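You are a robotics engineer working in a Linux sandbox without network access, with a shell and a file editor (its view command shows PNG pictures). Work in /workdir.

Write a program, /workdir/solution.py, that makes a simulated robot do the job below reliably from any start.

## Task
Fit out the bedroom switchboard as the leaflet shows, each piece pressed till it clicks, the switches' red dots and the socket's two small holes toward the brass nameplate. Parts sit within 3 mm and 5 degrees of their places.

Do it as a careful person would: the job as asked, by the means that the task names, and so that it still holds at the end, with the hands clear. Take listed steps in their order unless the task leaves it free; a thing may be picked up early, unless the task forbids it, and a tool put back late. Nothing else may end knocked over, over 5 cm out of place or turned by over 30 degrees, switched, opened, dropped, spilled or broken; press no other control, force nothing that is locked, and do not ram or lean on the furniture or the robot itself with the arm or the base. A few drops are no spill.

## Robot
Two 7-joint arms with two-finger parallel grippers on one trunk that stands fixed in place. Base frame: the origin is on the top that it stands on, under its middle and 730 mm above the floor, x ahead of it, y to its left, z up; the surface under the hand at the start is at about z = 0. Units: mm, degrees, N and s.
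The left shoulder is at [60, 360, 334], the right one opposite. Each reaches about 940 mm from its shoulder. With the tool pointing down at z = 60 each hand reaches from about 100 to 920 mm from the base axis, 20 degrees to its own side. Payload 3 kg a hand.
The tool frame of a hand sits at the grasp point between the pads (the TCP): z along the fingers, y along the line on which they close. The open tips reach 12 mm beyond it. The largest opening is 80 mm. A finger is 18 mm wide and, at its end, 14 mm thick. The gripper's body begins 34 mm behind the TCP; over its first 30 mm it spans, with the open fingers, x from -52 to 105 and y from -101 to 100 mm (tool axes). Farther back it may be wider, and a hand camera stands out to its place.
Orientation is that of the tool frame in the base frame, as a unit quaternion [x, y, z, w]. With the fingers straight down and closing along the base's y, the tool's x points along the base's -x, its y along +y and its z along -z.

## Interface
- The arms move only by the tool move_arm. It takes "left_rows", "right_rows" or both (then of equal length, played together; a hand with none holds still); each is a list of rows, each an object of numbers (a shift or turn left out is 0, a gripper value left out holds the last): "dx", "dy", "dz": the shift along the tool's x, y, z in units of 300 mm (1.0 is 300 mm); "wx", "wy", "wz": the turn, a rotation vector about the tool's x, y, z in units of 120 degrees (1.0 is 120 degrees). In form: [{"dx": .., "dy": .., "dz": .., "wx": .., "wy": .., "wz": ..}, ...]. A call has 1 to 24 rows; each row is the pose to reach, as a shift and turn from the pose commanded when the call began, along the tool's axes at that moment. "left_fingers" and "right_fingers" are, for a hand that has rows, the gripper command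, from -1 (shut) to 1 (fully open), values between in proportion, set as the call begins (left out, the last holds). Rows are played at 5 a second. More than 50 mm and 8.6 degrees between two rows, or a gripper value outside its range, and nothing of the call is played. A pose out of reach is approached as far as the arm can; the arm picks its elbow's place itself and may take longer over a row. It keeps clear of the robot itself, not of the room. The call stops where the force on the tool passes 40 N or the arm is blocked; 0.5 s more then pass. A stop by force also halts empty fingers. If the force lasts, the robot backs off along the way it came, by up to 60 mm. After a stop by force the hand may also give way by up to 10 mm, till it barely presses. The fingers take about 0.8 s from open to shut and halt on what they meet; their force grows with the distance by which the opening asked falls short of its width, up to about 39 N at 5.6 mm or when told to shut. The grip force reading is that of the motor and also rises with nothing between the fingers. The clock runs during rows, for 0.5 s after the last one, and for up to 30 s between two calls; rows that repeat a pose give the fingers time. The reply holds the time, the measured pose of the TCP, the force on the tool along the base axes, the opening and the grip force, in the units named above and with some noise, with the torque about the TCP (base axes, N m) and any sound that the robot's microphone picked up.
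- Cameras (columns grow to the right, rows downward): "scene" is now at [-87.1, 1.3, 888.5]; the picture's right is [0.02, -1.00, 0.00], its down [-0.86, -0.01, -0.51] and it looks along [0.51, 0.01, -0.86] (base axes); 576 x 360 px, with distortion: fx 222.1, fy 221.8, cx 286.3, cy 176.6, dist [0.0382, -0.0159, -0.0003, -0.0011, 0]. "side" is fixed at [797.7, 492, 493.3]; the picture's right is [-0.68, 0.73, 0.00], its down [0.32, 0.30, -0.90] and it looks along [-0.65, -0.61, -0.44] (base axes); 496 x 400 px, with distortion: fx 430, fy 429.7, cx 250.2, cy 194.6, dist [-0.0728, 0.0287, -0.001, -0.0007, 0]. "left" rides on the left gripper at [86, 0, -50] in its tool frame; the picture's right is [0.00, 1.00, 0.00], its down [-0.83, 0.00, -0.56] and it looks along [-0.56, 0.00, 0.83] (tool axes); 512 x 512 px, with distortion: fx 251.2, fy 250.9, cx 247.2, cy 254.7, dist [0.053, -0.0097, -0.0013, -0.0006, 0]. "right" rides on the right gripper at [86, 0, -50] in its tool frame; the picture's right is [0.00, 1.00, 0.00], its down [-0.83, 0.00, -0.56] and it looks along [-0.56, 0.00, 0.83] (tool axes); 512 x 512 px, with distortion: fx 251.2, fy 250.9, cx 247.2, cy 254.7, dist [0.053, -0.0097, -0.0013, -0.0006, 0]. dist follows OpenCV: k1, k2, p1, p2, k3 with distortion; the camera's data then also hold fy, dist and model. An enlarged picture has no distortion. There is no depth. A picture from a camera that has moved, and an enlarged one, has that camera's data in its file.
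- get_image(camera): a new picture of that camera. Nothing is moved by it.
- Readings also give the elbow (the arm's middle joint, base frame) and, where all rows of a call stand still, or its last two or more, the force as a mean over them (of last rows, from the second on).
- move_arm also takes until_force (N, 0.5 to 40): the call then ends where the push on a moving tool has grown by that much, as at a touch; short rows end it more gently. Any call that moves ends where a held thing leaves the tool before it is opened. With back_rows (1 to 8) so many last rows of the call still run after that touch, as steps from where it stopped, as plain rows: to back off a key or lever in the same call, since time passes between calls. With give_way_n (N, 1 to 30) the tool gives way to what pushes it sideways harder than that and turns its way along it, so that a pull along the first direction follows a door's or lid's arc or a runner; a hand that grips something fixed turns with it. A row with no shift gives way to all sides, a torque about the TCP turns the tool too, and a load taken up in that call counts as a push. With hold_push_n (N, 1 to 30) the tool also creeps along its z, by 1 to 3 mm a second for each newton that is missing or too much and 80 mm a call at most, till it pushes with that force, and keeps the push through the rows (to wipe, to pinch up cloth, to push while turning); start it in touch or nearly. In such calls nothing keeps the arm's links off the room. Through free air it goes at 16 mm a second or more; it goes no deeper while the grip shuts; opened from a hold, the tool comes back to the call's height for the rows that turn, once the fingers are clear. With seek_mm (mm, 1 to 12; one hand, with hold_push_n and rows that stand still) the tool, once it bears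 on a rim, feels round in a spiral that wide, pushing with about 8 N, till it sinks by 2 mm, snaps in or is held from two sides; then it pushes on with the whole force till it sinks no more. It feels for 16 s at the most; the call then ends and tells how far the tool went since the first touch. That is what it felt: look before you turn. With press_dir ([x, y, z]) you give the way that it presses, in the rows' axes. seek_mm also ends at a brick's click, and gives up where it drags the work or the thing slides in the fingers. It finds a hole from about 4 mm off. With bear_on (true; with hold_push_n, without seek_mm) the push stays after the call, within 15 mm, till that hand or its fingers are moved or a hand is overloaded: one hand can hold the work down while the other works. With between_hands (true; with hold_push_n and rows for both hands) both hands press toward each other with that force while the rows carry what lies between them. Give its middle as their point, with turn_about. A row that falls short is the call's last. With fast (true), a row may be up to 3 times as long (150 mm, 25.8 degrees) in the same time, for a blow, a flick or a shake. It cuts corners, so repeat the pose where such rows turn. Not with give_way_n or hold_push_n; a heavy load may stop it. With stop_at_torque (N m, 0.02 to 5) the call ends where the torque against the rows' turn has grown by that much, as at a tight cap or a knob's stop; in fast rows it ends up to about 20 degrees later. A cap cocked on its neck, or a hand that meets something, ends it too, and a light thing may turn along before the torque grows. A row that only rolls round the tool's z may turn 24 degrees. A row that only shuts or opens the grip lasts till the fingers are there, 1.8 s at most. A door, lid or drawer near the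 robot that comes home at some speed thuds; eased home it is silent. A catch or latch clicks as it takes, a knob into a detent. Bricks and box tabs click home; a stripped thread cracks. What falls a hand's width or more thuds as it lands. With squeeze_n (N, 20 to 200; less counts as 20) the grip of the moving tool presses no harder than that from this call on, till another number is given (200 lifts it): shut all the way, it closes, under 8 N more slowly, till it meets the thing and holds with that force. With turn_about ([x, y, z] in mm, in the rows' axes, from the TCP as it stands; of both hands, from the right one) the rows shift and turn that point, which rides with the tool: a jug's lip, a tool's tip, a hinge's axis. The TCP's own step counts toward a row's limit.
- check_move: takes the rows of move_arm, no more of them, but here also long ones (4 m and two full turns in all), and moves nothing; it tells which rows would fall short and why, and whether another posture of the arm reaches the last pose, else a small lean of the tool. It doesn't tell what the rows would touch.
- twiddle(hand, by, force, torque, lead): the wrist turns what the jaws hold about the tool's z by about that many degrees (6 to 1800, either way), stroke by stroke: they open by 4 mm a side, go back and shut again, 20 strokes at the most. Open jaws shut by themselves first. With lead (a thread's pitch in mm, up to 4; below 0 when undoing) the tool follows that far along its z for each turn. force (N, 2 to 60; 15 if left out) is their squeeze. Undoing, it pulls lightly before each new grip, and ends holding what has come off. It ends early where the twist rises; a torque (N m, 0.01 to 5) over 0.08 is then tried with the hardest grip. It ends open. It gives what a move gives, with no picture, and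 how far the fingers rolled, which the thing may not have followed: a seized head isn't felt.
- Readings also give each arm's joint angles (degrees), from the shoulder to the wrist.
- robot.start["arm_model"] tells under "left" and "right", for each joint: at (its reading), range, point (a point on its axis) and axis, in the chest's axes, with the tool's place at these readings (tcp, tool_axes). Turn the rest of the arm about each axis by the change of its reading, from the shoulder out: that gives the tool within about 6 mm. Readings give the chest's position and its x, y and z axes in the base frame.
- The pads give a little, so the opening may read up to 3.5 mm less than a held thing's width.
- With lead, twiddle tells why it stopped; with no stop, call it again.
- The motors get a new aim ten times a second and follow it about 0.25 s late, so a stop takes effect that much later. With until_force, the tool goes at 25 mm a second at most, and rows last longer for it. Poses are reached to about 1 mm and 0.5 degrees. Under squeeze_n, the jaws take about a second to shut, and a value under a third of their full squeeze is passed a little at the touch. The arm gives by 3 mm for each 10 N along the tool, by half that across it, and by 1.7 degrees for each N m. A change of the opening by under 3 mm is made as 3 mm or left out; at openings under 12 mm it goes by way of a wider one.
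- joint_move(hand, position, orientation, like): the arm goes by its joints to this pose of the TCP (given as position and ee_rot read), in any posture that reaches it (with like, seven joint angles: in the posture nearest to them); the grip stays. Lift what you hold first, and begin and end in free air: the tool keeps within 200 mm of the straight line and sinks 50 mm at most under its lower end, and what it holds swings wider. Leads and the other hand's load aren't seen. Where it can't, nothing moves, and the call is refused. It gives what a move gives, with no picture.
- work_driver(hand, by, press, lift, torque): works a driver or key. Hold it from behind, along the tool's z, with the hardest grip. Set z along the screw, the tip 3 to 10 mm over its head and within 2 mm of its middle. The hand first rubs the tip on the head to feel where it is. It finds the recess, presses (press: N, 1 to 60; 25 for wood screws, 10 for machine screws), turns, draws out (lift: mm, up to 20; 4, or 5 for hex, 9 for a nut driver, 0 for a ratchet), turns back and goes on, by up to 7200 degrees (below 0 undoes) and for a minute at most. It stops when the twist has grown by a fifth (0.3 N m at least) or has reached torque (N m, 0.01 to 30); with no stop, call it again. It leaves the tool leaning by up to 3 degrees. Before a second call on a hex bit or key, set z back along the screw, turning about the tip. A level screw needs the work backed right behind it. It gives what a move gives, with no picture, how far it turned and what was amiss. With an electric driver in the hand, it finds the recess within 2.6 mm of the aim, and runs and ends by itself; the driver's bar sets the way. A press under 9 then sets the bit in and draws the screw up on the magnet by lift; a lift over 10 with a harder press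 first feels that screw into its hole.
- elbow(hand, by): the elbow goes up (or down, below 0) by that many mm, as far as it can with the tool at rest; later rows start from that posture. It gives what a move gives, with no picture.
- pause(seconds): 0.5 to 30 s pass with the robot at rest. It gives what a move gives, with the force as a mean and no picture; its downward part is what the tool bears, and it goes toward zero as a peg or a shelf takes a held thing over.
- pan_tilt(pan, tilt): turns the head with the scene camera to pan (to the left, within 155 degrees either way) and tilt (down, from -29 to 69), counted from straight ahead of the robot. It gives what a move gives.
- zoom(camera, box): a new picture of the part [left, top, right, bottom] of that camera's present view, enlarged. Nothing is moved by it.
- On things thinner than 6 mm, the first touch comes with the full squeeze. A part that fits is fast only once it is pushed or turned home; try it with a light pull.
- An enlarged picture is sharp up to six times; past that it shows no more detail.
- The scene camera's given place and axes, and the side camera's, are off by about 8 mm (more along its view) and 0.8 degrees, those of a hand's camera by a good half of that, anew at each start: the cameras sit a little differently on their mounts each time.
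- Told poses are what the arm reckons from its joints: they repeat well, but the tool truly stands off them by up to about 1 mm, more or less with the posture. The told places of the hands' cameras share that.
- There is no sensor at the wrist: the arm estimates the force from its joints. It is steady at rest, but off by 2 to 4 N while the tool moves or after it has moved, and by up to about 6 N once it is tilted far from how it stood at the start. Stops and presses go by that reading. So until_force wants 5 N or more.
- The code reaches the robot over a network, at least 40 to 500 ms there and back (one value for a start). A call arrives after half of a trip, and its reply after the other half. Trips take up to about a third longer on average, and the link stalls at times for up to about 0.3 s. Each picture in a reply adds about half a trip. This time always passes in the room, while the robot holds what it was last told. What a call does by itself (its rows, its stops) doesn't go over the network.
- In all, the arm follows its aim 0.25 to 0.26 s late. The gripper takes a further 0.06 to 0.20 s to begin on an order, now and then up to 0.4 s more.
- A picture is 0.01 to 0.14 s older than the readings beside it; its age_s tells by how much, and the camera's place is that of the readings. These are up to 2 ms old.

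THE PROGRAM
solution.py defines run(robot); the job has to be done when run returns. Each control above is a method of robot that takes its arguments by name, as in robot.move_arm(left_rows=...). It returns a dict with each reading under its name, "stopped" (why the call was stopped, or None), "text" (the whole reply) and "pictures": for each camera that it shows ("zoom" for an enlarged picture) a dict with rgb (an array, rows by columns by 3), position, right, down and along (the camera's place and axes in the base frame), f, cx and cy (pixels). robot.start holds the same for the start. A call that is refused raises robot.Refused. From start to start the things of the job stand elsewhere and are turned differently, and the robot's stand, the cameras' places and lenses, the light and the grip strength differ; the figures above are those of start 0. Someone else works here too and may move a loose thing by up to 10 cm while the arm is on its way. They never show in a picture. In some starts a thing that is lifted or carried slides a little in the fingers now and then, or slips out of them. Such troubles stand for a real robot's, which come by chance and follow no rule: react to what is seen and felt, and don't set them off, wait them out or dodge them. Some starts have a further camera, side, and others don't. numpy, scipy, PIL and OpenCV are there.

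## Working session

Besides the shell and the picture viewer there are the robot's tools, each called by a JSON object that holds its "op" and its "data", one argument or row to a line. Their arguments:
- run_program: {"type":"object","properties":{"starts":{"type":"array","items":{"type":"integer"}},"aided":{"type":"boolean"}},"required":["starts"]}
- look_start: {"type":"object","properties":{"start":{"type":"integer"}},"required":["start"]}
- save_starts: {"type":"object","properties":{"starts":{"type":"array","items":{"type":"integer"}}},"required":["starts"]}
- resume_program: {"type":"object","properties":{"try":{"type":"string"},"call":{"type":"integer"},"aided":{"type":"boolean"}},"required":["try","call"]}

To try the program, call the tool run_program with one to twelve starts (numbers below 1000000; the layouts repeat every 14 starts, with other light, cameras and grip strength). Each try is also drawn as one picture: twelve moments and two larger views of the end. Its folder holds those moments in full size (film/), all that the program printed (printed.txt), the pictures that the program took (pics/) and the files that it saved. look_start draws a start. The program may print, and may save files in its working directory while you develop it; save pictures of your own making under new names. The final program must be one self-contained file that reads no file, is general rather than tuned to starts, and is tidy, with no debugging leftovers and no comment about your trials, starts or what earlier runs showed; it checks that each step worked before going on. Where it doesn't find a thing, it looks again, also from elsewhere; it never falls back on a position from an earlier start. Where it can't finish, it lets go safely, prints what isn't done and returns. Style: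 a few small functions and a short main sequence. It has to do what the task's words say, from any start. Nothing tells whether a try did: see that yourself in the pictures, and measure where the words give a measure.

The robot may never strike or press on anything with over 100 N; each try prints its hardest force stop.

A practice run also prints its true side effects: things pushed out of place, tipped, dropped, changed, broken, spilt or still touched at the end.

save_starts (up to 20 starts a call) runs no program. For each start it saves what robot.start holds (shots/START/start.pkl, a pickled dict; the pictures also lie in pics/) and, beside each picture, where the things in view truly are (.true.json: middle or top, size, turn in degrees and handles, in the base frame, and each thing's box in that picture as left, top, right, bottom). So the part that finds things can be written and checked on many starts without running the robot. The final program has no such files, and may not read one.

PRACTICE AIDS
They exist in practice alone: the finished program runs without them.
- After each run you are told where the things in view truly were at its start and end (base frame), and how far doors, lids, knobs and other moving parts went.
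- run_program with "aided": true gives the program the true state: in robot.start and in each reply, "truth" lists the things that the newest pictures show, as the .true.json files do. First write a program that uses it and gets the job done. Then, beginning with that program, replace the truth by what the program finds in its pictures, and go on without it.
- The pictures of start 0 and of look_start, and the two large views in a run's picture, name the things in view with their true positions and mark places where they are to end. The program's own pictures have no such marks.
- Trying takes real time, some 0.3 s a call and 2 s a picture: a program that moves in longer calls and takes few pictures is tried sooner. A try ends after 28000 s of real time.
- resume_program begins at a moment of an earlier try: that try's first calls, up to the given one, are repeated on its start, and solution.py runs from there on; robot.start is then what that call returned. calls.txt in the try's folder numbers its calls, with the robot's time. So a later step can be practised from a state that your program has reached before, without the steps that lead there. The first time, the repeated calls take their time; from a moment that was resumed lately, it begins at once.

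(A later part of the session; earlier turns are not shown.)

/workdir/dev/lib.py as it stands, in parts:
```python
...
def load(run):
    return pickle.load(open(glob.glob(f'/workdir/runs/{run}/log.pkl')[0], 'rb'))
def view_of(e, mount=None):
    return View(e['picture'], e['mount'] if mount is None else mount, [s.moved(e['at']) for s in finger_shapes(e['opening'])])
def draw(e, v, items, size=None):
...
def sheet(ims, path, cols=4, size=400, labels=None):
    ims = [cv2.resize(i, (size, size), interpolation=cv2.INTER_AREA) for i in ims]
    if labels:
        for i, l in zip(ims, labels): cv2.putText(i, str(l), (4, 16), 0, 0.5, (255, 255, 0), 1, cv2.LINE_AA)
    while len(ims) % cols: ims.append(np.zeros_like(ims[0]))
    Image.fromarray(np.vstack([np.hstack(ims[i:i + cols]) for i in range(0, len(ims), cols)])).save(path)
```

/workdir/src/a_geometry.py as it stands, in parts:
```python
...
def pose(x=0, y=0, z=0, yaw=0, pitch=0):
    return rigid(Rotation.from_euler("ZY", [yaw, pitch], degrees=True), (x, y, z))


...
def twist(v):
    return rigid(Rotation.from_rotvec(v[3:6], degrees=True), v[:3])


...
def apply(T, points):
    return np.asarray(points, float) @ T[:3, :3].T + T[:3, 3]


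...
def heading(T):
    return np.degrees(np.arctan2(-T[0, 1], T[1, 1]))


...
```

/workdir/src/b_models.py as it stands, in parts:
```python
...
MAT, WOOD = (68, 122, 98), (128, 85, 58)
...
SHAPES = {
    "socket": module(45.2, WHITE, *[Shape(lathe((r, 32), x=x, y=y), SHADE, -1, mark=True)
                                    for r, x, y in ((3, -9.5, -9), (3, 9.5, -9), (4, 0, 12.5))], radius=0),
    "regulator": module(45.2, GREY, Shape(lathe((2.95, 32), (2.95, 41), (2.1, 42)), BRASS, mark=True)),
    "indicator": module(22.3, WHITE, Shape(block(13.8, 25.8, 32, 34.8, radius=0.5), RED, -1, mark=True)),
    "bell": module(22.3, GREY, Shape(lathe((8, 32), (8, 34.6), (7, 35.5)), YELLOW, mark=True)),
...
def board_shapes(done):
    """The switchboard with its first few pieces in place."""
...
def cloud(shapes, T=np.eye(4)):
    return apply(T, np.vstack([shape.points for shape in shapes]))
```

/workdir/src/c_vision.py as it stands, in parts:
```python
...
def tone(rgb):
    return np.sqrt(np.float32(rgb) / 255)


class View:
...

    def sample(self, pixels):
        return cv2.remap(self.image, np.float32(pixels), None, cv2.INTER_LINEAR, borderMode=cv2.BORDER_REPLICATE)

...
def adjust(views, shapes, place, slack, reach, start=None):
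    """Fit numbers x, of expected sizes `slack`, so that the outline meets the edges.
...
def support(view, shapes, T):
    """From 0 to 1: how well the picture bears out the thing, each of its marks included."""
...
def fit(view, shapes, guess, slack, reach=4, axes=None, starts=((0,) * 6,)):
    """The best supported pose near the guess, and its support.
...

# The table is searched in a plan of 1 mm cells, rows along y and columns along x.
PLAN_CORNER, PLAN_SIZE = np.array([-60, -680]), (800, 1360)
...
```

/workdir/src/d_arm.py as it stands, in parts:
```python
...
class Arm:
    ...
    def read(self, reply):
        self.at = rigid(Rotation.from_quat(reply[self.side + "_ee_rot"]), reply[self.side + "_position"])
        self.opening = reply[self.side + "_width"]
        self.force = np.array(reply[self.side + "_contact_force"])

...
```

View /workdir/pics/a.png

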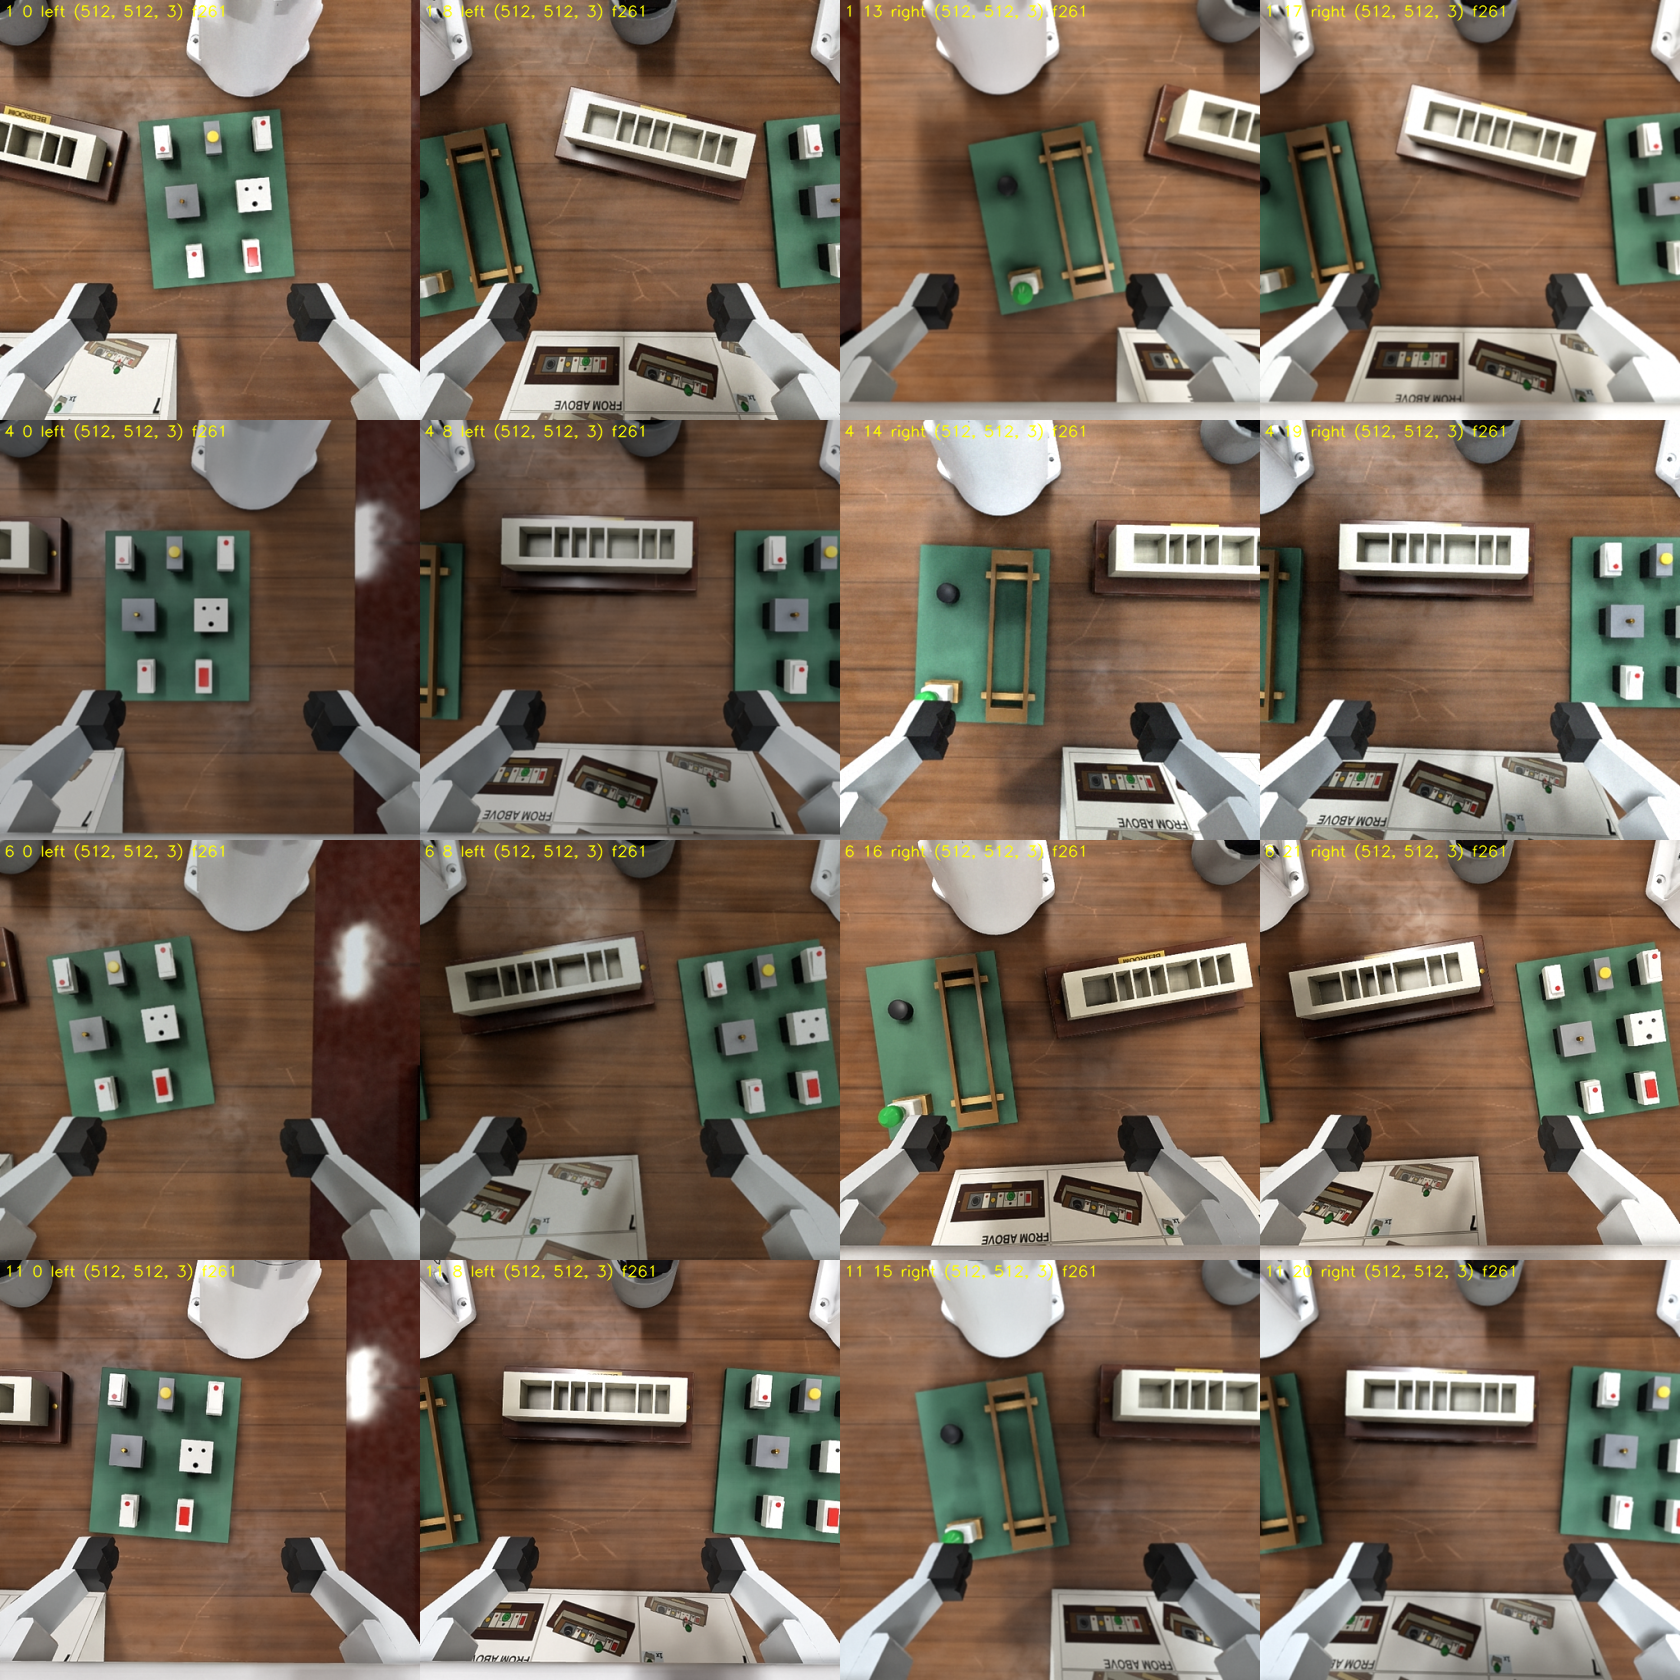

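```bash
cd /workdir && python3 - <<'EOF'
s=open('src/c_vision.py').read()
i=s.index('# The table is searched')
s=s[:i]+'''# The table is mapped in square cells, rows along y and columns along x.
CELL = 2
PLAN = np.dstack(np.meshgrid(np.arange(-60, 740, CELL), np.arange(-720, 720, CELL)))


def cells(points):
    return np.int32(np.round((np.asarray(points)[..., :2] - PLAN[0, 0]) / CELL))


def plan_view(view, z):
    """The picture laid onto the level z; black where it shows nothing of that level."""
    image = view.image.copy()
    for shape in view.blockers:
        cv2.fillConvexPoly(image, cv2.convexHull(np.int32(view.pixels(shape.points))), 0)
    pixels = view.pixels(np.dstack([PLAN, np.full(PLAN.shape[:2], z)]))
    return cv2.remap(image, np.float32(pixels), None, cv2.INTER_LINEAR)


def template(shapes, T, ground):
    """The thing drawn from above on a rim of ground, and the mask of what is drawn."""
    half = int(norm(cloud(shapes, T)[:, :2], axis=1).max() / CELL) + 4
    paint = np.full((2 * half + 1, 2 * half + 1, 3), ground, np.uint8)
    mask = np.zeros(paint.shape[:2], np.uint8)
    large = cv2.resize(paint, None, fx=4, fy=4)
    for shape in sorted(shapes, key=lambda s: apply(T, s.points)[:, 2].max()):
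        corners = apply(T, shape.points)[:, :2] / CELL + half
        cv2.fillConvexPoly(large, cv2.convexHull(np.int32(4 * corners + 2)), shape.colour)
        cv2.fillConvexPoly(mask, cv2.convexHull(np.int32(corners + 0.5)), 1)
    paint = cv2.GaussianBlur(cv2.resize(tone(large), mask.shape, interpolation=cv2.INTER_AREA), (0, 0), 0.6)
    return paint, np.float32(cv2.dilate(mask, np.ones((5, 5), np.uint8)))
'''
open('src/c_vision.py','w').write(s)
EOF
cat > dev/t2.py <<'EOF'
exec(open('/workdir/dev/lib.py').read())
NAMES={'empty switchboard':'board','indicator module':'indicator','bell module':'bell','socket module':'socket','regulator module':'regulator','switch module':'switch','cover frame':'frame','fan knob':'knob','night light':'light'}
BASE=dict(board=0,frame=16,light=11)
TOP=dict(board=52,frame=9,light=45,knob=17)
def search(view,shapes,z0,top,ground,step,sym,mode):
    plan=plan_view(view,z0+top)
    ys,xs=np.nonzero(plan.any(2)); y0,y1,x0,x1=ys.min(),ys.max(),xs.min(),xs.max()
    crop=plan[y0:y1,x0:x1]+1e-3
    best=np.full(crop.shape[:2],-1.);yaws=np.zeros(crop.shape[:2])
    for yaw in range(0,sym,step):
        t,m=template(shapes,pose(yaw=yaw),ground); h=len(m)//2
        padded=cv2.copyMakeBorder(crop,h,h,h,h,cv2.BORDER_REPLICATE)
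        if mode==0: sc=cv2.matchTemplate(padded,t,cv2.TM_CCORR_NORMED,mask=m)
        else:
            sc=np.nan_to_num(cv2.matchTemplate(padded,t,cv2.TM_CCOEFF_NORMED,mask=m),posinf=0,neginf=0)
        yaws[sc>best]=yaw;best=np.maximum(best,sc)
    out=[]
    for k in range(5):
        r,c=np.unravel_index(best.argmax(),best.shape); out.append((best[r,c],*PLAN[r+y0,c+x0],yaws[r,c]))
        cv2.circle(best,(int(c),int(r)),10,-1,-1)
    return out
for s in (1,4,6,11):
    L=load(f'008_start{s}'); full=[e for e in L if 'thing' not in e and 'cal' not in e]
    truth=[t for e in L for t in e['truth']]
    for kind in ['board',*SHAPES]:
        e=full[1] if kind=='board' else full[2] if kind in('frame','knob','light') else full[0]
        v=view_of(e); shapes=board_shapes(0) if kind=='board' else SHAPES[kind]
        tr=np.array([t['centre'][:2] for t in truth if NAMES.get(t['name'])==kind])
        line=f'{s} {kind:9s}'
        for mode in (0,1):
            t0=time.time()
            o=search(v,shapes,BASE.get(kind,8),TOP.get(kind,32),WOOD if kind=='board' else MAT,4 if kind in('board','frame') else 12,360 if kind in('board','switch','socket') else 12 if kind=='knob' else 180,mode)
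            line+=' | '+' '.join((f'{np.sqrt(1-c[0]**2):.3f}' if mode==0 else f'{c[0]:.2f}')+('*' if norm(tr-c[1:3],axis=1).min()<12 else ' ') for c in o)+f' {time.time()-t0:.1f}s'
        print(line)
EOF
python3 dev/t2.py
```

```text
1 board     | 0.206* 0.264  0.268  0.269  0.280  2.7s | 0.75* 0.55  0.55  0.53  0.53  5.3s
1 socket    | 0.082* 0.110  0.141  0.147  0.148  1.0s | 0.96* 0.77  0.60  0.60  0.60  1.9s
1 regulator | 0.081  0.081  0.082  0.082  0.084  0.5s | 0.70* 0.70  0.49  0.48  0.48  1.0s
1 indicator | 0.165* 0.232  0.233  0.233  0.234  0.5s | 0.74* 0.48  0.41  0.40  0.40  1.0s
1 bell      | 0.126* 0.128  0.128  0.132  0.133  0.5s | 0.74* 0.56  0.52  0.51  0.49  1.0s
1 switch    | 0.092* 0.113* 0.128  0.131  0.137* 0.9s | 0.93* 0.91* 0.87* 0.82  0.78  2.0s
1 frame     | 0.137  0.137  0.137  0.137  0.137  1.3s | 0.18  0.17  0.17  0.16  0.16  2.7s
1 knob      | 0.095* 0.148  0.149  0.152  0.156  0.1s | 0.80* 0.62  0.61  0.59  0.58  0.1s
1 light     | 0.201  0.203  0.206  0.208  0.208  0.5s | 0.54  0.53  0.53  0.52  0.51  0.9s
4 board     | 0.225* 0.281  0.290  0.295  0.298  2.6s | 0.73* 0.54  0.52  0.49  0.48  5.2s
4 socket    | 0.103  0.113* 0.147  0.149  0.150  1.0s | 0.88* 0.80  0.60  0.58  0.58  1.9s
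4 regulator | 0.078  0.079  0.080  0.080  0.080  0.5s | 0.73* 0.67  0.48  0.48  0.47  1.0s
4 indicator | 0.127* 0.232  0.232  0.233  0.233  0.5s | 0.86* 0.53  0.45  0.43  0.42  1.0s
4 bell      | 0.128  0.135  0.136  0.136  0.137  0.5s | 0.67* 0.52  0.51  0.50  0.49  1.0s
4 switch    | 0.098* 0.105  0.112* 0.137  0.138  1.0s | 0.88* 0.88* 0.86* 0.76  0.70  1.9s
4 frame     | 0.136  0.137  0.137  0.137  0.137  1.3s | 0.19* 0.18  0.17  0.16  0.16  2.6s
4 knob      | 0.142  0.148  0.149  0.150  0.151  0.0s | 0.65  0.61  0.59  0.57  0.57  0.1s
4 light     | 0.203  0.205  0.206  0.208  0.208  0.5s | 0.56  0.55  0.53  0.53  0.53  0.9s
6 board     | 0.269  0.285* 0.287  0.287  0.294  2.7s | 0.63* 0.52  0.48  0.47  0.45  5.2s
6 socket    | 0.106* 0.110  0.145  0.148  0.151  0.9s | 0.90* 0.76  0.69  0.60  0.58  1.9s
6 regulator | 0.082  0.083  0.084  0.084  0.084  0.5s | 0.71* 0.67  0.56  0.50  0.49  1.0s
6 indicator | 0.103* 0.226  0.232  0.233  0.234  0.5s | 0.92* 0.42  0.41  0.41  0.39  1.0s
6 bell      | 0.125  0.130  0.131  0.134  0.136  0.5s | 0.60* 0.48  0.48  0.48  0.48  0.9s
6 switch    | 0.101  0.115* 0.139  0.145  0.164  0.9s | 0.87* 0.86  0.82  0.72  0.72* 1.9s
6 frame     | 0.137  0.137  0.137  0.137  0.137  1.3s | 0.19* 0.19  0.19  0.18  0.18  2.6s
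6 knob      | 0.153  0.154  0.155  0.156  0.156  0.0s | 0.60* 0.60  0.59  0.58  0.58  0.1s
6 light     | 0.207  0.209  0.211  0.211  0.211  0.5s | 0.58  0.55  0.55  0.53  0.52  1.0s
11 board     | 0.203* 0.287  0.295  0.297  0.297  2.7s | 0.78* 0.53  0.53  0.53  0.51  5.3s
11 socket    | 0.115  0.133* 0.141  0.146  0.151  0.9s | 0.93* 0.80  0.59  0.59  0.58  1.9s
11 regulator | 0.083  0.084  0.084  0.084  0.084  0.5s | 0.73* 0.68  0.48  0.47  0.46  1.0s
11 indicator | 0.111* 0.230  0.230  0.231  0.233  0.5s | 0.90* 0.44  0.44  0.43  0.43  1.0s
11 bell      | 0.129  0.132  0.135  0.135  0.136  0.5s | 0.70* 0.52  0.52  0.50  0.50  0.9s
11 switch    | 0.111* 0.111* 0.127* 0.139  0.146  0.9s | 0.91* 0.88* 0.86* 0.79  0.70  1.9s
11 frame     | 0.137  0.137  0.137  0.137  0.137  1.2s | 0.20  0.18  0.17  0.17  0.16  2.5s
11 knob      | 0.137  0.139  0.147  0.149  0.152  0.1s | 0.68  0.59  0.58  0.58  0.58  0.1s
11 light     | 0.201  0.203  0.204  0.205  0.206  0.5s | 0.60  0.57  0.55  0.54  0.54  1.0s
```

```bash
cd /workdir && cat > dev/t3.py <<'EOF'
exec(open('/workdir/dev/lib.py').read())
NAMES={'empty switchboard':'board','indicator module':'indicator','bell module':'bell','socket module':'socket','regulator module':'regulator','switch module':'switch','cover frame':'frame','fan knob':'knob','night light':'light'}
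BASE=dict(board=0,frame=16,light=11)
def traits(image,wl):
    length=norm(image,axis=2,keepdims=True)+0.05
    return np.float32(np.dstack([image/length, wl*length]))
def on_level(view,pixels,z):
    rays=np.c_[(np.atleast_2d(pixels)-view.centre)/view.f,np.ones(len(np.atleast_2d(pixels)))]@view.camera[:3,:3].T
    return view.camera[:3,3]+rays*((z-view.camera[2,3])/rays[:,2:])
def sketch(view,shapes,T,ground,middle):
    corners=[view.pixels(apply(T,s.points))-middle for s in shapes]
    half=(abs(np.vstack(corners)).max(0)/2).astype(int)+4
    size=2*half+1
    paint=np.full((*(2*size[::-1]),3),ground,np.uint8); mask=np.zeros(size[::-1],np.uint8)
    for k in np.argsort([apply(T,s.points)[:,2].max() for s in shapes]):
        hull=cv2.convexHull(np.int32(corners[k]+2*half+1))
        cv2.fillConvexPoly(paint,hull,shapes[k].colour); cv2.fillConvexPoly(mask,hull//2,1)
    return cv2.GaussianBlur(cv2.resize(tone(paint),size,interpolation=cv2.INTER_AREA),(0,0),.6),np.float32(cv2.dilate(mask,np.ones((5,5),np.uint8)))
def search(view,shapes,z0,ground,step,sym,wl,mode):
    img=view.image.copy()
    small=traits(cv2.resize(img,None,fx=.5,fy=.5,interpolation=cv2.INTER_AREA),wl)
    P=160; padded=cv2.copyMakeBorder(small,P,P,P,P,cv2.BORDER_REPLICATE)
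    c=cloud(shapes); mid=(c.min(0)+c.max(0))/2
    best=np.full(small.shape[:2],-9.);yaws=best*0
    for r,q in product(range(0,256,64),repeat=2):
        middle=2*np.array([q+32,r+32.]); spot=on_level(view,middle,z0+mid[2])[0]
        for yaw in range(0,sym,step):
            T=pose(*spot,yaw)@pose(*-mid)
            t,m=sketch(view,shapes,T,ground,middle); h,w=np.array(m.shape)//2
            t=traits(t,wl); crop=padded[P+r-h:P+r+64+h,P+q-w:P+q+64+w]
            sc=np.nan_to_num(cv2.matchTemplate(crop,t,cv2.TM_CCOEFF_NORMED,mask=m),posinf=0,neginf=0)
            if mode:
                sq=cv2.matchTemplate(crop,t,cv2.TM_SQDIFF,mask=m)/m.sum()
                sc=sc-mode*np.sqrt(sq.clip(0))
            b=best[r:r+64,q:q+64]; yaws[r:r+64,q:q+64][sc>b]=yaw; np.maximum(b,sc,out=b)
    out=[]
    for k in range(5):
        r,c=np.unravel_index(best.argmax(),best.shape); out.append((best[r,c],*on_level(view,(2*c+.5,2*r+.5),z0+mid[2])[0,:2],yaws[r,c]))
        cv2.circle(best,(int(c),int(r)),10,-9,-1)
    return out
if __name__=='__main__':
  for s in (1,4,6,11):
    L=load(f'008_start{s}'); full=[e for e in L if 'thing' not in e and 'cal' not in e]
    truth=[t for e in L for t in e['truth']]
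    for kind in ['board',*SHAPES]:
        e=full[1] if kind=='board' else full[2] if kind in('frame','knob','light') else full[0]
        v=view_of(e); shapes=board_shapes(0) if kind=='board' else SHAPES[kind]
        tr=np.array([t['centre'][:2] for t in truth if NAMES.get(t['name'])==kind])
        line=f'{s} {kind:9s}'
        for wl,mode in ((.15,0),(.3,3)):
            t0=time.time()
            o=search(v,shapes,BASE.get(kind,8),WOOD if kind=='board' else MAT,4 if kind in('board','frame') else 15,360 if kind in('board','switch','socket') else 12 if kind=='knob' else 180,wl,mode)
            line+=' | '+' '.join(f'{c[0]:5.2f}'+('*' if norm(tr-c[1:3],axis=1).min()<12 else ' ') for c in o)+f' {time.time()-t0:.1f}s'
        print(line,flush=True)
EOF
python3 dev/t3.py
```

```text
1 board     |  0.72*  0.69   0.64   0.62   0.59  31.4s |  0.43*  0.30   0.29   0.25   0.20  46.3s
1 socket    |  0.86*  0.75   0.48   0.47   0.47  4.4s |  0.70*  0.40   0.28   0.20   0.20  6.2s
1 regulator |  0.71*  0.59   0.52   0.49   0.38  2.1s |  0.42*  0.20   0.20   0.17   0.13  2.9s
1 indicator |  0.84*  0.61   0.54   0.53   0.49  1.8s |  0.35*  0.02  -0.14  -0.17  -0.17  2.7s
1 bell      |  0.87*  0.61   0.50   0.48   0.45  1.9s |  0.58*  0.22   0.03   0.02  -0.01  2.6s
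1 switch    |  0.83*  0.82*  0.82   0.73*  0.55  3.7s |  0.65*  0.64   0.63*  0.51*  0.33  5.5s
1 frame     |  0.64*  0.54   0.54   0.40   0.39  12.6s |  0.20*  0.14   0.12  -0.01  -0.02  18.1s
1 knob      |  0.91*  0.41   0.35   0.35   0.34  0.1s |  0.63*  0.03  -0.02  -0.09  -0.11  0.2s
1 light     |  0.84*  0.39   0.35   0.32   0.30  1.8s |  0.52* -0.02  -0.17  -0.18  -0.18  2.6s
4 board     |  0.69   0.60   0.60   0.60   0.56  29.7s |  0.45   0.24   0.22   0.21   0.19  44.0s
4 socket    |  0.79*  0.78   0.53   0.49   0.48  4.0s |  0.47*  0.36   0.36   0.24   0.23  5.9s
4 regulator |  0.72*  0.58   0.49   0.43   0.42  2.0s |  0.42*  0.26   0.23   0.18   0.18  2.8s
4 indicator |  0.95*  0.61   0.57   0.56   0.55  1.8s |  0.60* -0.10  -0.10  -0.12  -0.13  2.8s
4 bell      |  0.78*  0.65   0.58   0.54   0.43  1.9s |  0.41   0.29   0.11   0.08   0.07  2.8s
4 switch    |  0.88*  0.88   0.72   0.69   0.58  3.6s |  0.67   0.65*  0.45   0.36   0.29  5.3s
4 frame     |  0.69*  0.53   0.52   0.37   0.37  12.6s |  0.32*  0.15   0.14  -0.02  -0.02  18.8s
4 knob      |  0.76*  0.35   0.34   0.33   0.32  0.2s |  0.54*  0.01  -0.05  -0.06  -0.06  0.2s
4 light     |  0.41*  0.35   0.33   0.33   0.33  2.0s | -0.13  -0.15  -0.16* -0.21  -0.22  2.9s
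6 board     |  0.65   0.64   0.63   0.59   0.58  33.2s |  0.32   0.29   0.28   0.22   0.20  45.2s
6 socket    |  0.80*  0.76   0.59   0.51   0.48  4.8s |  0.58*  0.45   0.34   0.19   0.18  6.5s
6 regulator |  0.72*  0.54   0.47   0.44   0.40  2.2s |  0.52*  0.27   0.20   0.18   0.15  3.3s
6 indicator |  0.94*  0.59   0.52   0.51   0.51  2.2s |  0.64* -0.09  -0.13  -0.17  -0.18  2.9s
6 bell      |  0.66   0.66   0.49   0.47   0.47  2.1s |  0.25   0.22   0.16   0.07   0.07  3.5s
6 switch    |  0.79   0.73*  0.65   0.64*  0.59  4.2s |  0.55   0.49*  0.38   0.32   0.28  6.0s
6 frame     |  0.62*  0.51   0.50   0.41   0.35  13.6s |  0.16*  0.05   0.05  -0.01  -0.09  19.8s
6 knob      |  0.57*  0.36   0.36   0.33   0.33  0.1s |  0.36* -0.08  -0.08  -0.08  -0.10  0.2s
6 light     |  0.73*  0.34   0.33   0.32   0.32  2.0s |  0.34* -0.14  -0.19  -0.20  -0.21  2.9s
11 board     |  0.73   0.72*  0.65   0.60   0.59  33.9s |  0.47*  0.36   0.28   0.24   0.22  49.0s
11 socket    |  0.81*  0.75   0.48   0.48   0.46  4.6s |  0.59*  0.41   0.27   0.22   0.22  6.6s
11 regulator |  0.73*  0.54   0.46   0.45   0.38  2.2s |  0.43*  0.15   0.13   0.12   0.09  3.1s
11 indicator |  0.94*  0.58   0.57   0.53   0.48  2.1s |  0.66* -0.07  -0.13  -0.16  -0.17  3.0s
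11 bell      |  0.81*  0.65   0.54   0.53   0.44  2.1s |  0.44*  0.21   0.01   0.00   0.00  3.1s
11 switch    |  0.86*  0.81*  0.66*  0.65   0.55  4.2s |  0.63*  0.60*  0.41*  0.31   0.25  6.0s
Still running in the background as job /tmp/bash_jobs.1000/b477c5ff01df (pid 1644).
```

```bash
cd /workdir && python3 - <<'EOF'
s=open('src/c_vision.py').read()
i=s.index('# The table is mapped')
s=s[:i]+'''def traits(image):
    """Mostly hue, which shadows leave alone, and a little brightness."""
    length = norm(image, axis=2, keepdims=True) + 0.05
    return np.float32(np.dstack([image / length, 0.2 * length]))


def sketch(view, shapes, T, middle, ground, shrink):
    """The thing as it would look round that pixel on a rim of ground, and the mask of what is drawn."""
    corners = [(view.pixels(apply(T, shape.points)) - middle) / shrink for shape in shapes]
    half = abs(np.vstack(corners)).max(0).astype(int) + 4
    size = 2 * half + 1
    paint, mask = np.full((*3 * size[::-1], 3), ground, np.uint8), np.zeros(size[::-1], np.uint8)
    for k in np.argsort([apply(T, shape.points)[:, 2].max() for shape in shapes], kind="stable"):
        hull = cv2.convexHull(np.int32(3 * (corners[k] + half + 0.5)))
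        cv2.fillConvexPoly(paint, hull, shapes[k].colour)
        cv2.fillConvexPoly(mask, hull // 3, 1)
    paint = cv2.GaussianBlur(cv2.resize(tone(paint), size, interpolation=cv2.INTER_AREA), (0, 0), 0.6)
    return traits(paint), np.float32(cv2.dilate(mask, np.ones((5, 5), np.uint8)))


def sightings(view, shapes, rest, ground, count):
    """The likeliest poses, with their scores, of a thing that lies as `rest` somewhere in the view."""
    points = cloud(shapes, rest)
    middle = (points.min(0) + points.max(0)) / 2
    shrink, step = (4, 4) if np.ptp(points) > 150 else (2, 15)
    image = traits(cv2.resize(view.image, None, fx=1 / shrink, fy=1 / shrink, interpolation=cv2.INTER_AREA))
    pad, tile = 150, 64
    scores, yaws = np.full(image.shape[:2], -1.0), np.zeros(image.shape[:2])
    image = cv2.copyMakeBorder(image, pad, pad, pad, pad, cv2.BORDER_REPLICATE)

    def placed(pixel, yaw):
        return pose(*view.on_level(pixel, middle[2]), yaw) @ pose(*-middle) @ rest

    for row, column, yaw in product(range(0, len(scores), tile), range(0, len(scores.T), tile), range(0, 360, step)):
        pixel = shrink * (np.array([column, row]) + tile / 2)
        paint, mask = sketch(view, shapes, placed(pixel, yaw), pixel, ground, shrink)
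        best = scores[row:row + tile, column:column + tile]
        top, left = np.array([row, column]) + pad - np.array(mask.shape) // 2
        crop = image[top:top + len(mask) + len(best) - 1, left:left + len(mask.T) + len(best.T) - 1]
        score = np.nan_to_num(cv2.matchTemplate(crop, paint, cv2.TM_CCOEFF_NORMED, mask=mask), posinf=0, neginf=0)
        yaws[row:row + tile, column:column + tile][score > best] = yaw
        np.maximum(best, score, out=best)
    found = []
    for _ in range(count):
        row, column = np.unravel_index(scores.argmax(), scores.shape)
        found.append((scores[row, column], placed(shrink * np.array([column + 0.5, row + 0.5]) - 0.5, yaws[row, column])))
        cv2.circle(scores, (int(column), int(row)), 9, -1, -1)
    return found
'''
s=s.replace('''    def sample(self, pixels):''','''    def on_level(self, pixel, z):
        ray = self.camera[:3, :3] @ np.r_[(pixel - self.centre) / self.f, 1]
        return self.camera[:3, 3] + ray * (z - self.camera[2, 3]) / ray[2]

    def sample(self, pixels):''')
open('src/c_vision.py','w').write(s)
EOF
cat >> dev/lib.py <<'EOF'
NAMES={'empty switchboard':'board','indicator module':'indicator','bell module':'bell','socket module':'socket','regulator module':'regulator','switch module':'switch','cover frame':'frame','fan knob':'knob','night light':'light'}
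EOF
cat > dev/t4.py <<'EOF'
exec(open('/workdir/dev/lib.py').read())
ims=[];M={}
for s in (1,4,6,11):
    L=load(f'008_start{s}')
    for side,k in (('left',1),('right',3)):
        full=[e for e in L if 'thing' not in e and 'cal' not in e][k]
        shapes=board_shapes(0)
        t0=time.time(); c=sightings(view_of(full),shapes,pose(),WOOD,2); t1=time.time()-t0
        z=[e for e in L if e['side']==side and e.get('thing',{}).get('name')=='empty switchboard'][-1]
        tr=z['thing']
        v=view_of(z)
        res=[fit(v,shapes,c[0][1]@pose(yaw=a),[8,8,4,1,1,4],6) for a in (0,180)]
        B,sup=max(res,key=lambda r:r[1])
        print(s,side,f'{t1:.1f}s',[round(x[0],2) for x in c],[round(r[1],2) for r in res],B[:3,3],round(heading(B),1),tr['centre'],tr['yaw'])
        es=[z]+[e for e in L if e['side']==side and 'cal' in e]; views=[view_of(e) for e in es]
        B0=pose(*B[:2,3],0,heading(B))
        def place(x,view): return B0@pose(x[6],x[7],0,x[8]),view.told@twist(x[:6])
        t0=time.time()
        x=adjust(views,shapes,place,np.array([4,4,4,.6,.6,.6,8,8,2]),9)
        Bf=place(x,views[0])[0]
        print('    ',x[:6],Bf[:2,3],round(heading(Bf),1),[round(support(v,shapes,Bf),2) for v in views],f'{time.time()-t0:.1f}s')
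        M[s,side]=twist(x[:6])
        ims+=[draw(e,v,[(shapes,Bf)]) for e,v in zip(es,views)]
pickle.dump(M,open('dev/mounts008.pkl','wb'))
sheet(ims[:12],'pics/a.png',3,512)
EOF
python3 dev/t4.py
```

```text
1 left 5.6s [np.float64(0.63), np.float64(0.62)] [np.float64(0.25), np.float64(0.27)] [198.42  16.72   0.29] 72.9 [209.0, 20.0, 26.0] -103.0
     [ 0.96 -1.44  1.79  0.04 -0.17  0.13] [208.46  20.39] 76.6 [np.float64(0.81), np.float64(0.81), np.float64(0.84)] 0.2s
1 right 5.6s [np.float64(0.65), np.float64(0.58)] [np.float64(0.71), np.float64(0.52)] [206.2   16.22   0.96] -103.2 [209.0, 20.0, 26.0] -103.0
     [-0.52  1.45 -0.19 -0.33  0.33 -0.6 ] [209.8   20.41] -102.6 [np.float64(0.97), np.float64(0.95), np.float64(0.98)] 0.2s
4 left 5.6s [np.float64(0.71), np.float64(0.57)] [np.float64(0.61), np.float64(0.54)] [195.04 -56.66   7.05] -91.1 [202.0, -70.0, 26.0] -91.0
     [ 6.79 -5.    4.14 -0.59  0.17 -4.89] [195.78 -65.59] -86.1 [np.float64(0.89), np.float64(0.36), np.float64(0.17)] 0.2s
4 right 5.5s [np.float64(0.74), np.float64(0.58)] [np.float64(0.24), np.float64(0.23)] [199.37 -58.12   1.29] -94.3 [202.0, -70.0, 26.0] -91.0
     [ 0.32  0.14  4.87  0.16 -0.29 -0.09] [202.55 -68.41] -91.4 [np.float64(0.85), np.float64(0.5), np.float64(0.91)] 0.2s
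6 left 5.1s [np.float64(0.69), np.float64(0.67)] [0.0, 0.0] [594.71 -32.58   0.  ] 4.0 [217.0, -129.0, 26.0] -80.0Traceback (most recent call last):
  File "/workdir/dev/t4.py", line 19, in <module>
    x=adjust(views,shapes,place,np.array([4,4,4,.6,.6,.6,8,8,2]),9)
  File "<string>", line 285, in adjust
  File "<string>", line 252, in match
Setback: too little of the thing is in view
```

View /workdir/pics/a.png

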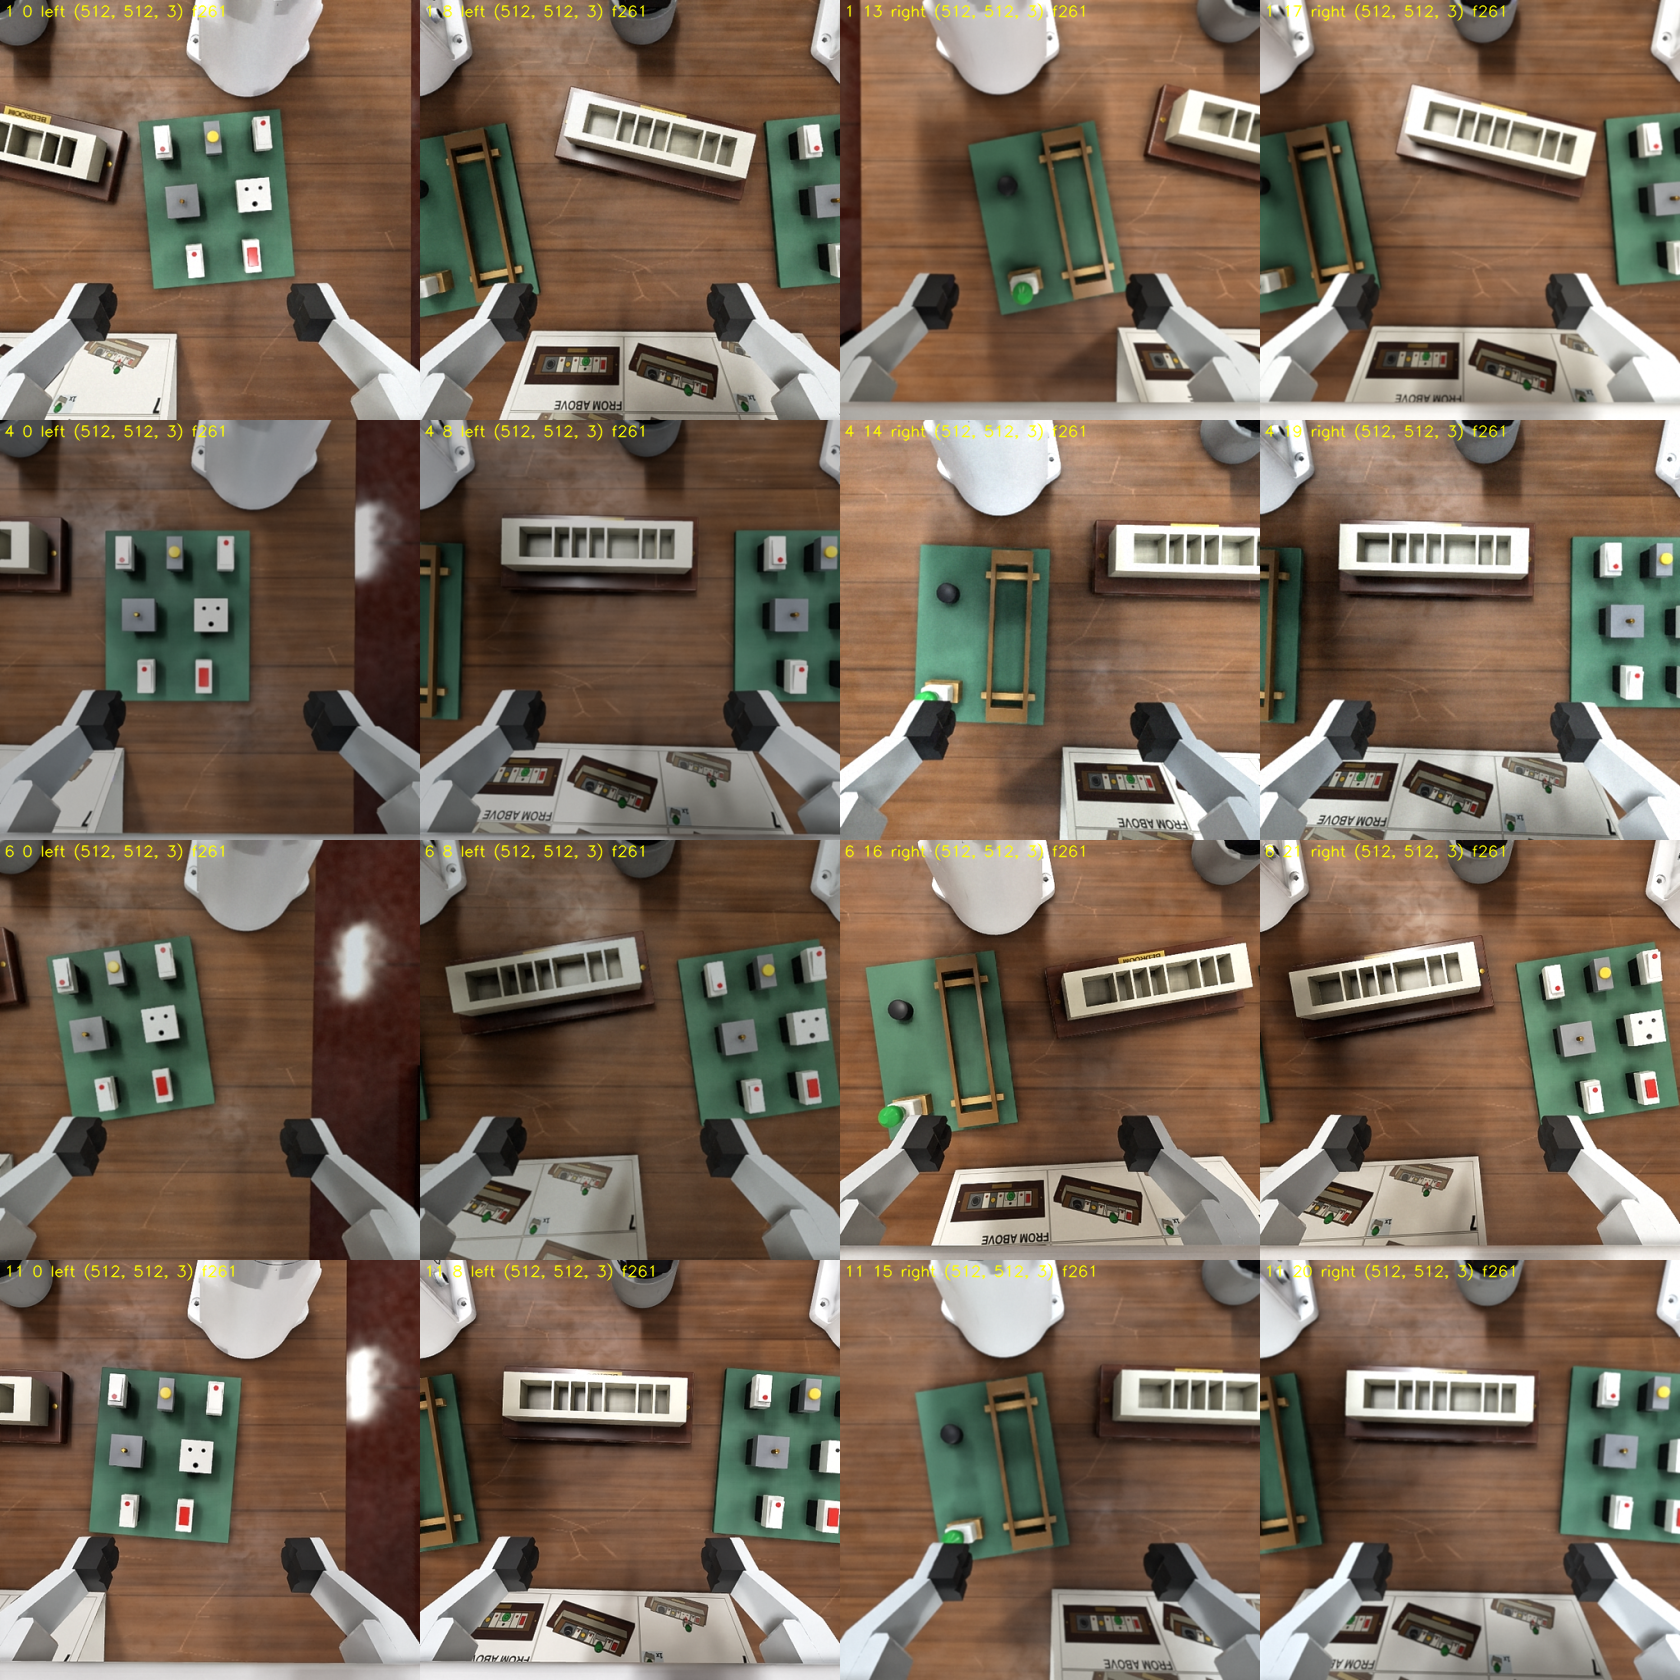

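```bash
cd /workdir && python3 - <<'EOF'
s=open('src/c_vision.py').read()
s=s.replace("    middle = (points.min(0) + points.max(0)) / 2\n","    middle = points.min(0) + np.ptp(points, axis=0) * (0.5, 0.5, 0.85)\n")
open('src/c_vision.py','w').write(s)
s=open('dev/t4.py').read()
s=s.replace("c=sightings(view_of(full),shapes,pose(),WOOD,2)","c=sightings(view_of(full),shapes,pose(),WOOD,4)")
s=s.replace("res=[fit(v,shapes,c[0][1]@pose(yaw=a),[8,8,4,1,1,4],6) for a in (0,180)]","res=[fit(v,shapes,q[1]@pose(yaw=a),[8,8,4,1,1,4],6) for q in c[:3] for a in (0,180)]")
s=s.replace("round(x[0],2)","round(float(x[0]),2)").replace("round(r[1],2)","round(float(r[1]),2)").replace("round(support(v,shapes,Bf),2)","round(float(support(v,shapes,Bf)),2)")
open('dev/t4.py','w').write(s)
EOF
python3 dev/t4.py
```

```text
1 left 5.8s [0.66, 0.56, 0.54, 0.52] [0.99, 0.47, 0.67, 0.37, 0.0, 0.0] [209.85  20.22   1.87] -103.2 [209.0, 20.0, 26.0] -103.0
     [ 0.84 -1.54  1.84  0.01 -0.13  0.06] [208.45  20.35] -103.3 [0.98, 0.98, 0.99] 0.3s
1 right 5.7s [0.67, 0.55, 0.55, 0.54] [0.98, 0.44, 0.67, 0.39, 0.0, 0.0] [206.88  20.29  -0.1 ] -103.3 [209.0, 20.0, 26.0] -103.0
     [-0.52  1.45 -0.19 -0.33  0.33 -0.6 ] [209.8   20.41] -102.6 [0.97, 0.95, 0.98] 0.2s
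4 left 5.5s [0.71, 0.54, 0.53, 0.52] [0.97, 0.81, 0.35, 0.35, 0.0, 0.0] [194.88 -63.42   6.94] -91.1 [202.0, -70.0, 26.0] -91.0
     [-4.77  4.3   6.38 -0.34 -0.21 -0.1 ] [201.16 -69.68] -91.0 [0.97, 0.97, 1.0] 0.1s
4 right 5.3s [0.73, 0.56, 0.56, 0.55] [0.58, 0.5, 0.0, 0.0, 0.0, 0.0] [190.48 -66.83   4.89] -91.5 [202.0, -70.0, 26.0] -91.0
     [ 0.31  0.17  4.88  0.16 -0.29 -0.1 ] [202.55 -68.41] -91.4 [0.92, 0.94, 0.99] 0.1s
6 left 5.3s [0.69, 0.68, 0.54, 0.52] [0.97, 0.82, 0.0, 0.0, 0.13, 0.18] [ 212.15 -133.24    5.83] -80.9 [217.0, -129.0, 26.0] -80.0
     [ 2.59  0.46  3.99 -0.43  0.67 -0.77] [ 216.62 -128.09] -80.0 [0.97, 0.99, 0.98] 0.1s
6 right 5.4s [0.69, 0.56, 0.55, 0.55] [0.5, 0.44, 0.11, 0.19, 0.0, 0.0] [ 205.09 -135.58    0.48] -80.4 [217.0, -129.0, 26.0] -80.0
     [2.34 2.2  0.73 0.34 0.16 1.54] [ 202.56 -129.49] -81.9 [0.54, 0.44, 0.32] 0.2s
11 left 5.4s [0.7, 0.57, 0.54, 0.5] [0.99, 0.82, 0.0, 0.0, 0.33, 0.31] [209.46 -69.65  -2.72] -91.9 [208.0, -68.0, 26.0] -92.0
     [ 1.01 -0.78 -2.91  0.05  0.1  -0.52] [208.73 -69.09] -91.3 [0.98, 0.98, 1.0] 0.1s
11 right 5.3s [0.76, 0.56, 0.55, 0.51] [0.63, 0.54, 0.0, 0.0, 0.13, 0.15] [201.27 -60.74   2.02] -91.8 [208.0, -68.0, 26.0] -92.0
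     [-2.69  1.43  4.26 -0.05 -0.46  0.35] [204.55 -64.73] -92.2 [0.39, 0.91, 0.64] 0.2s
```

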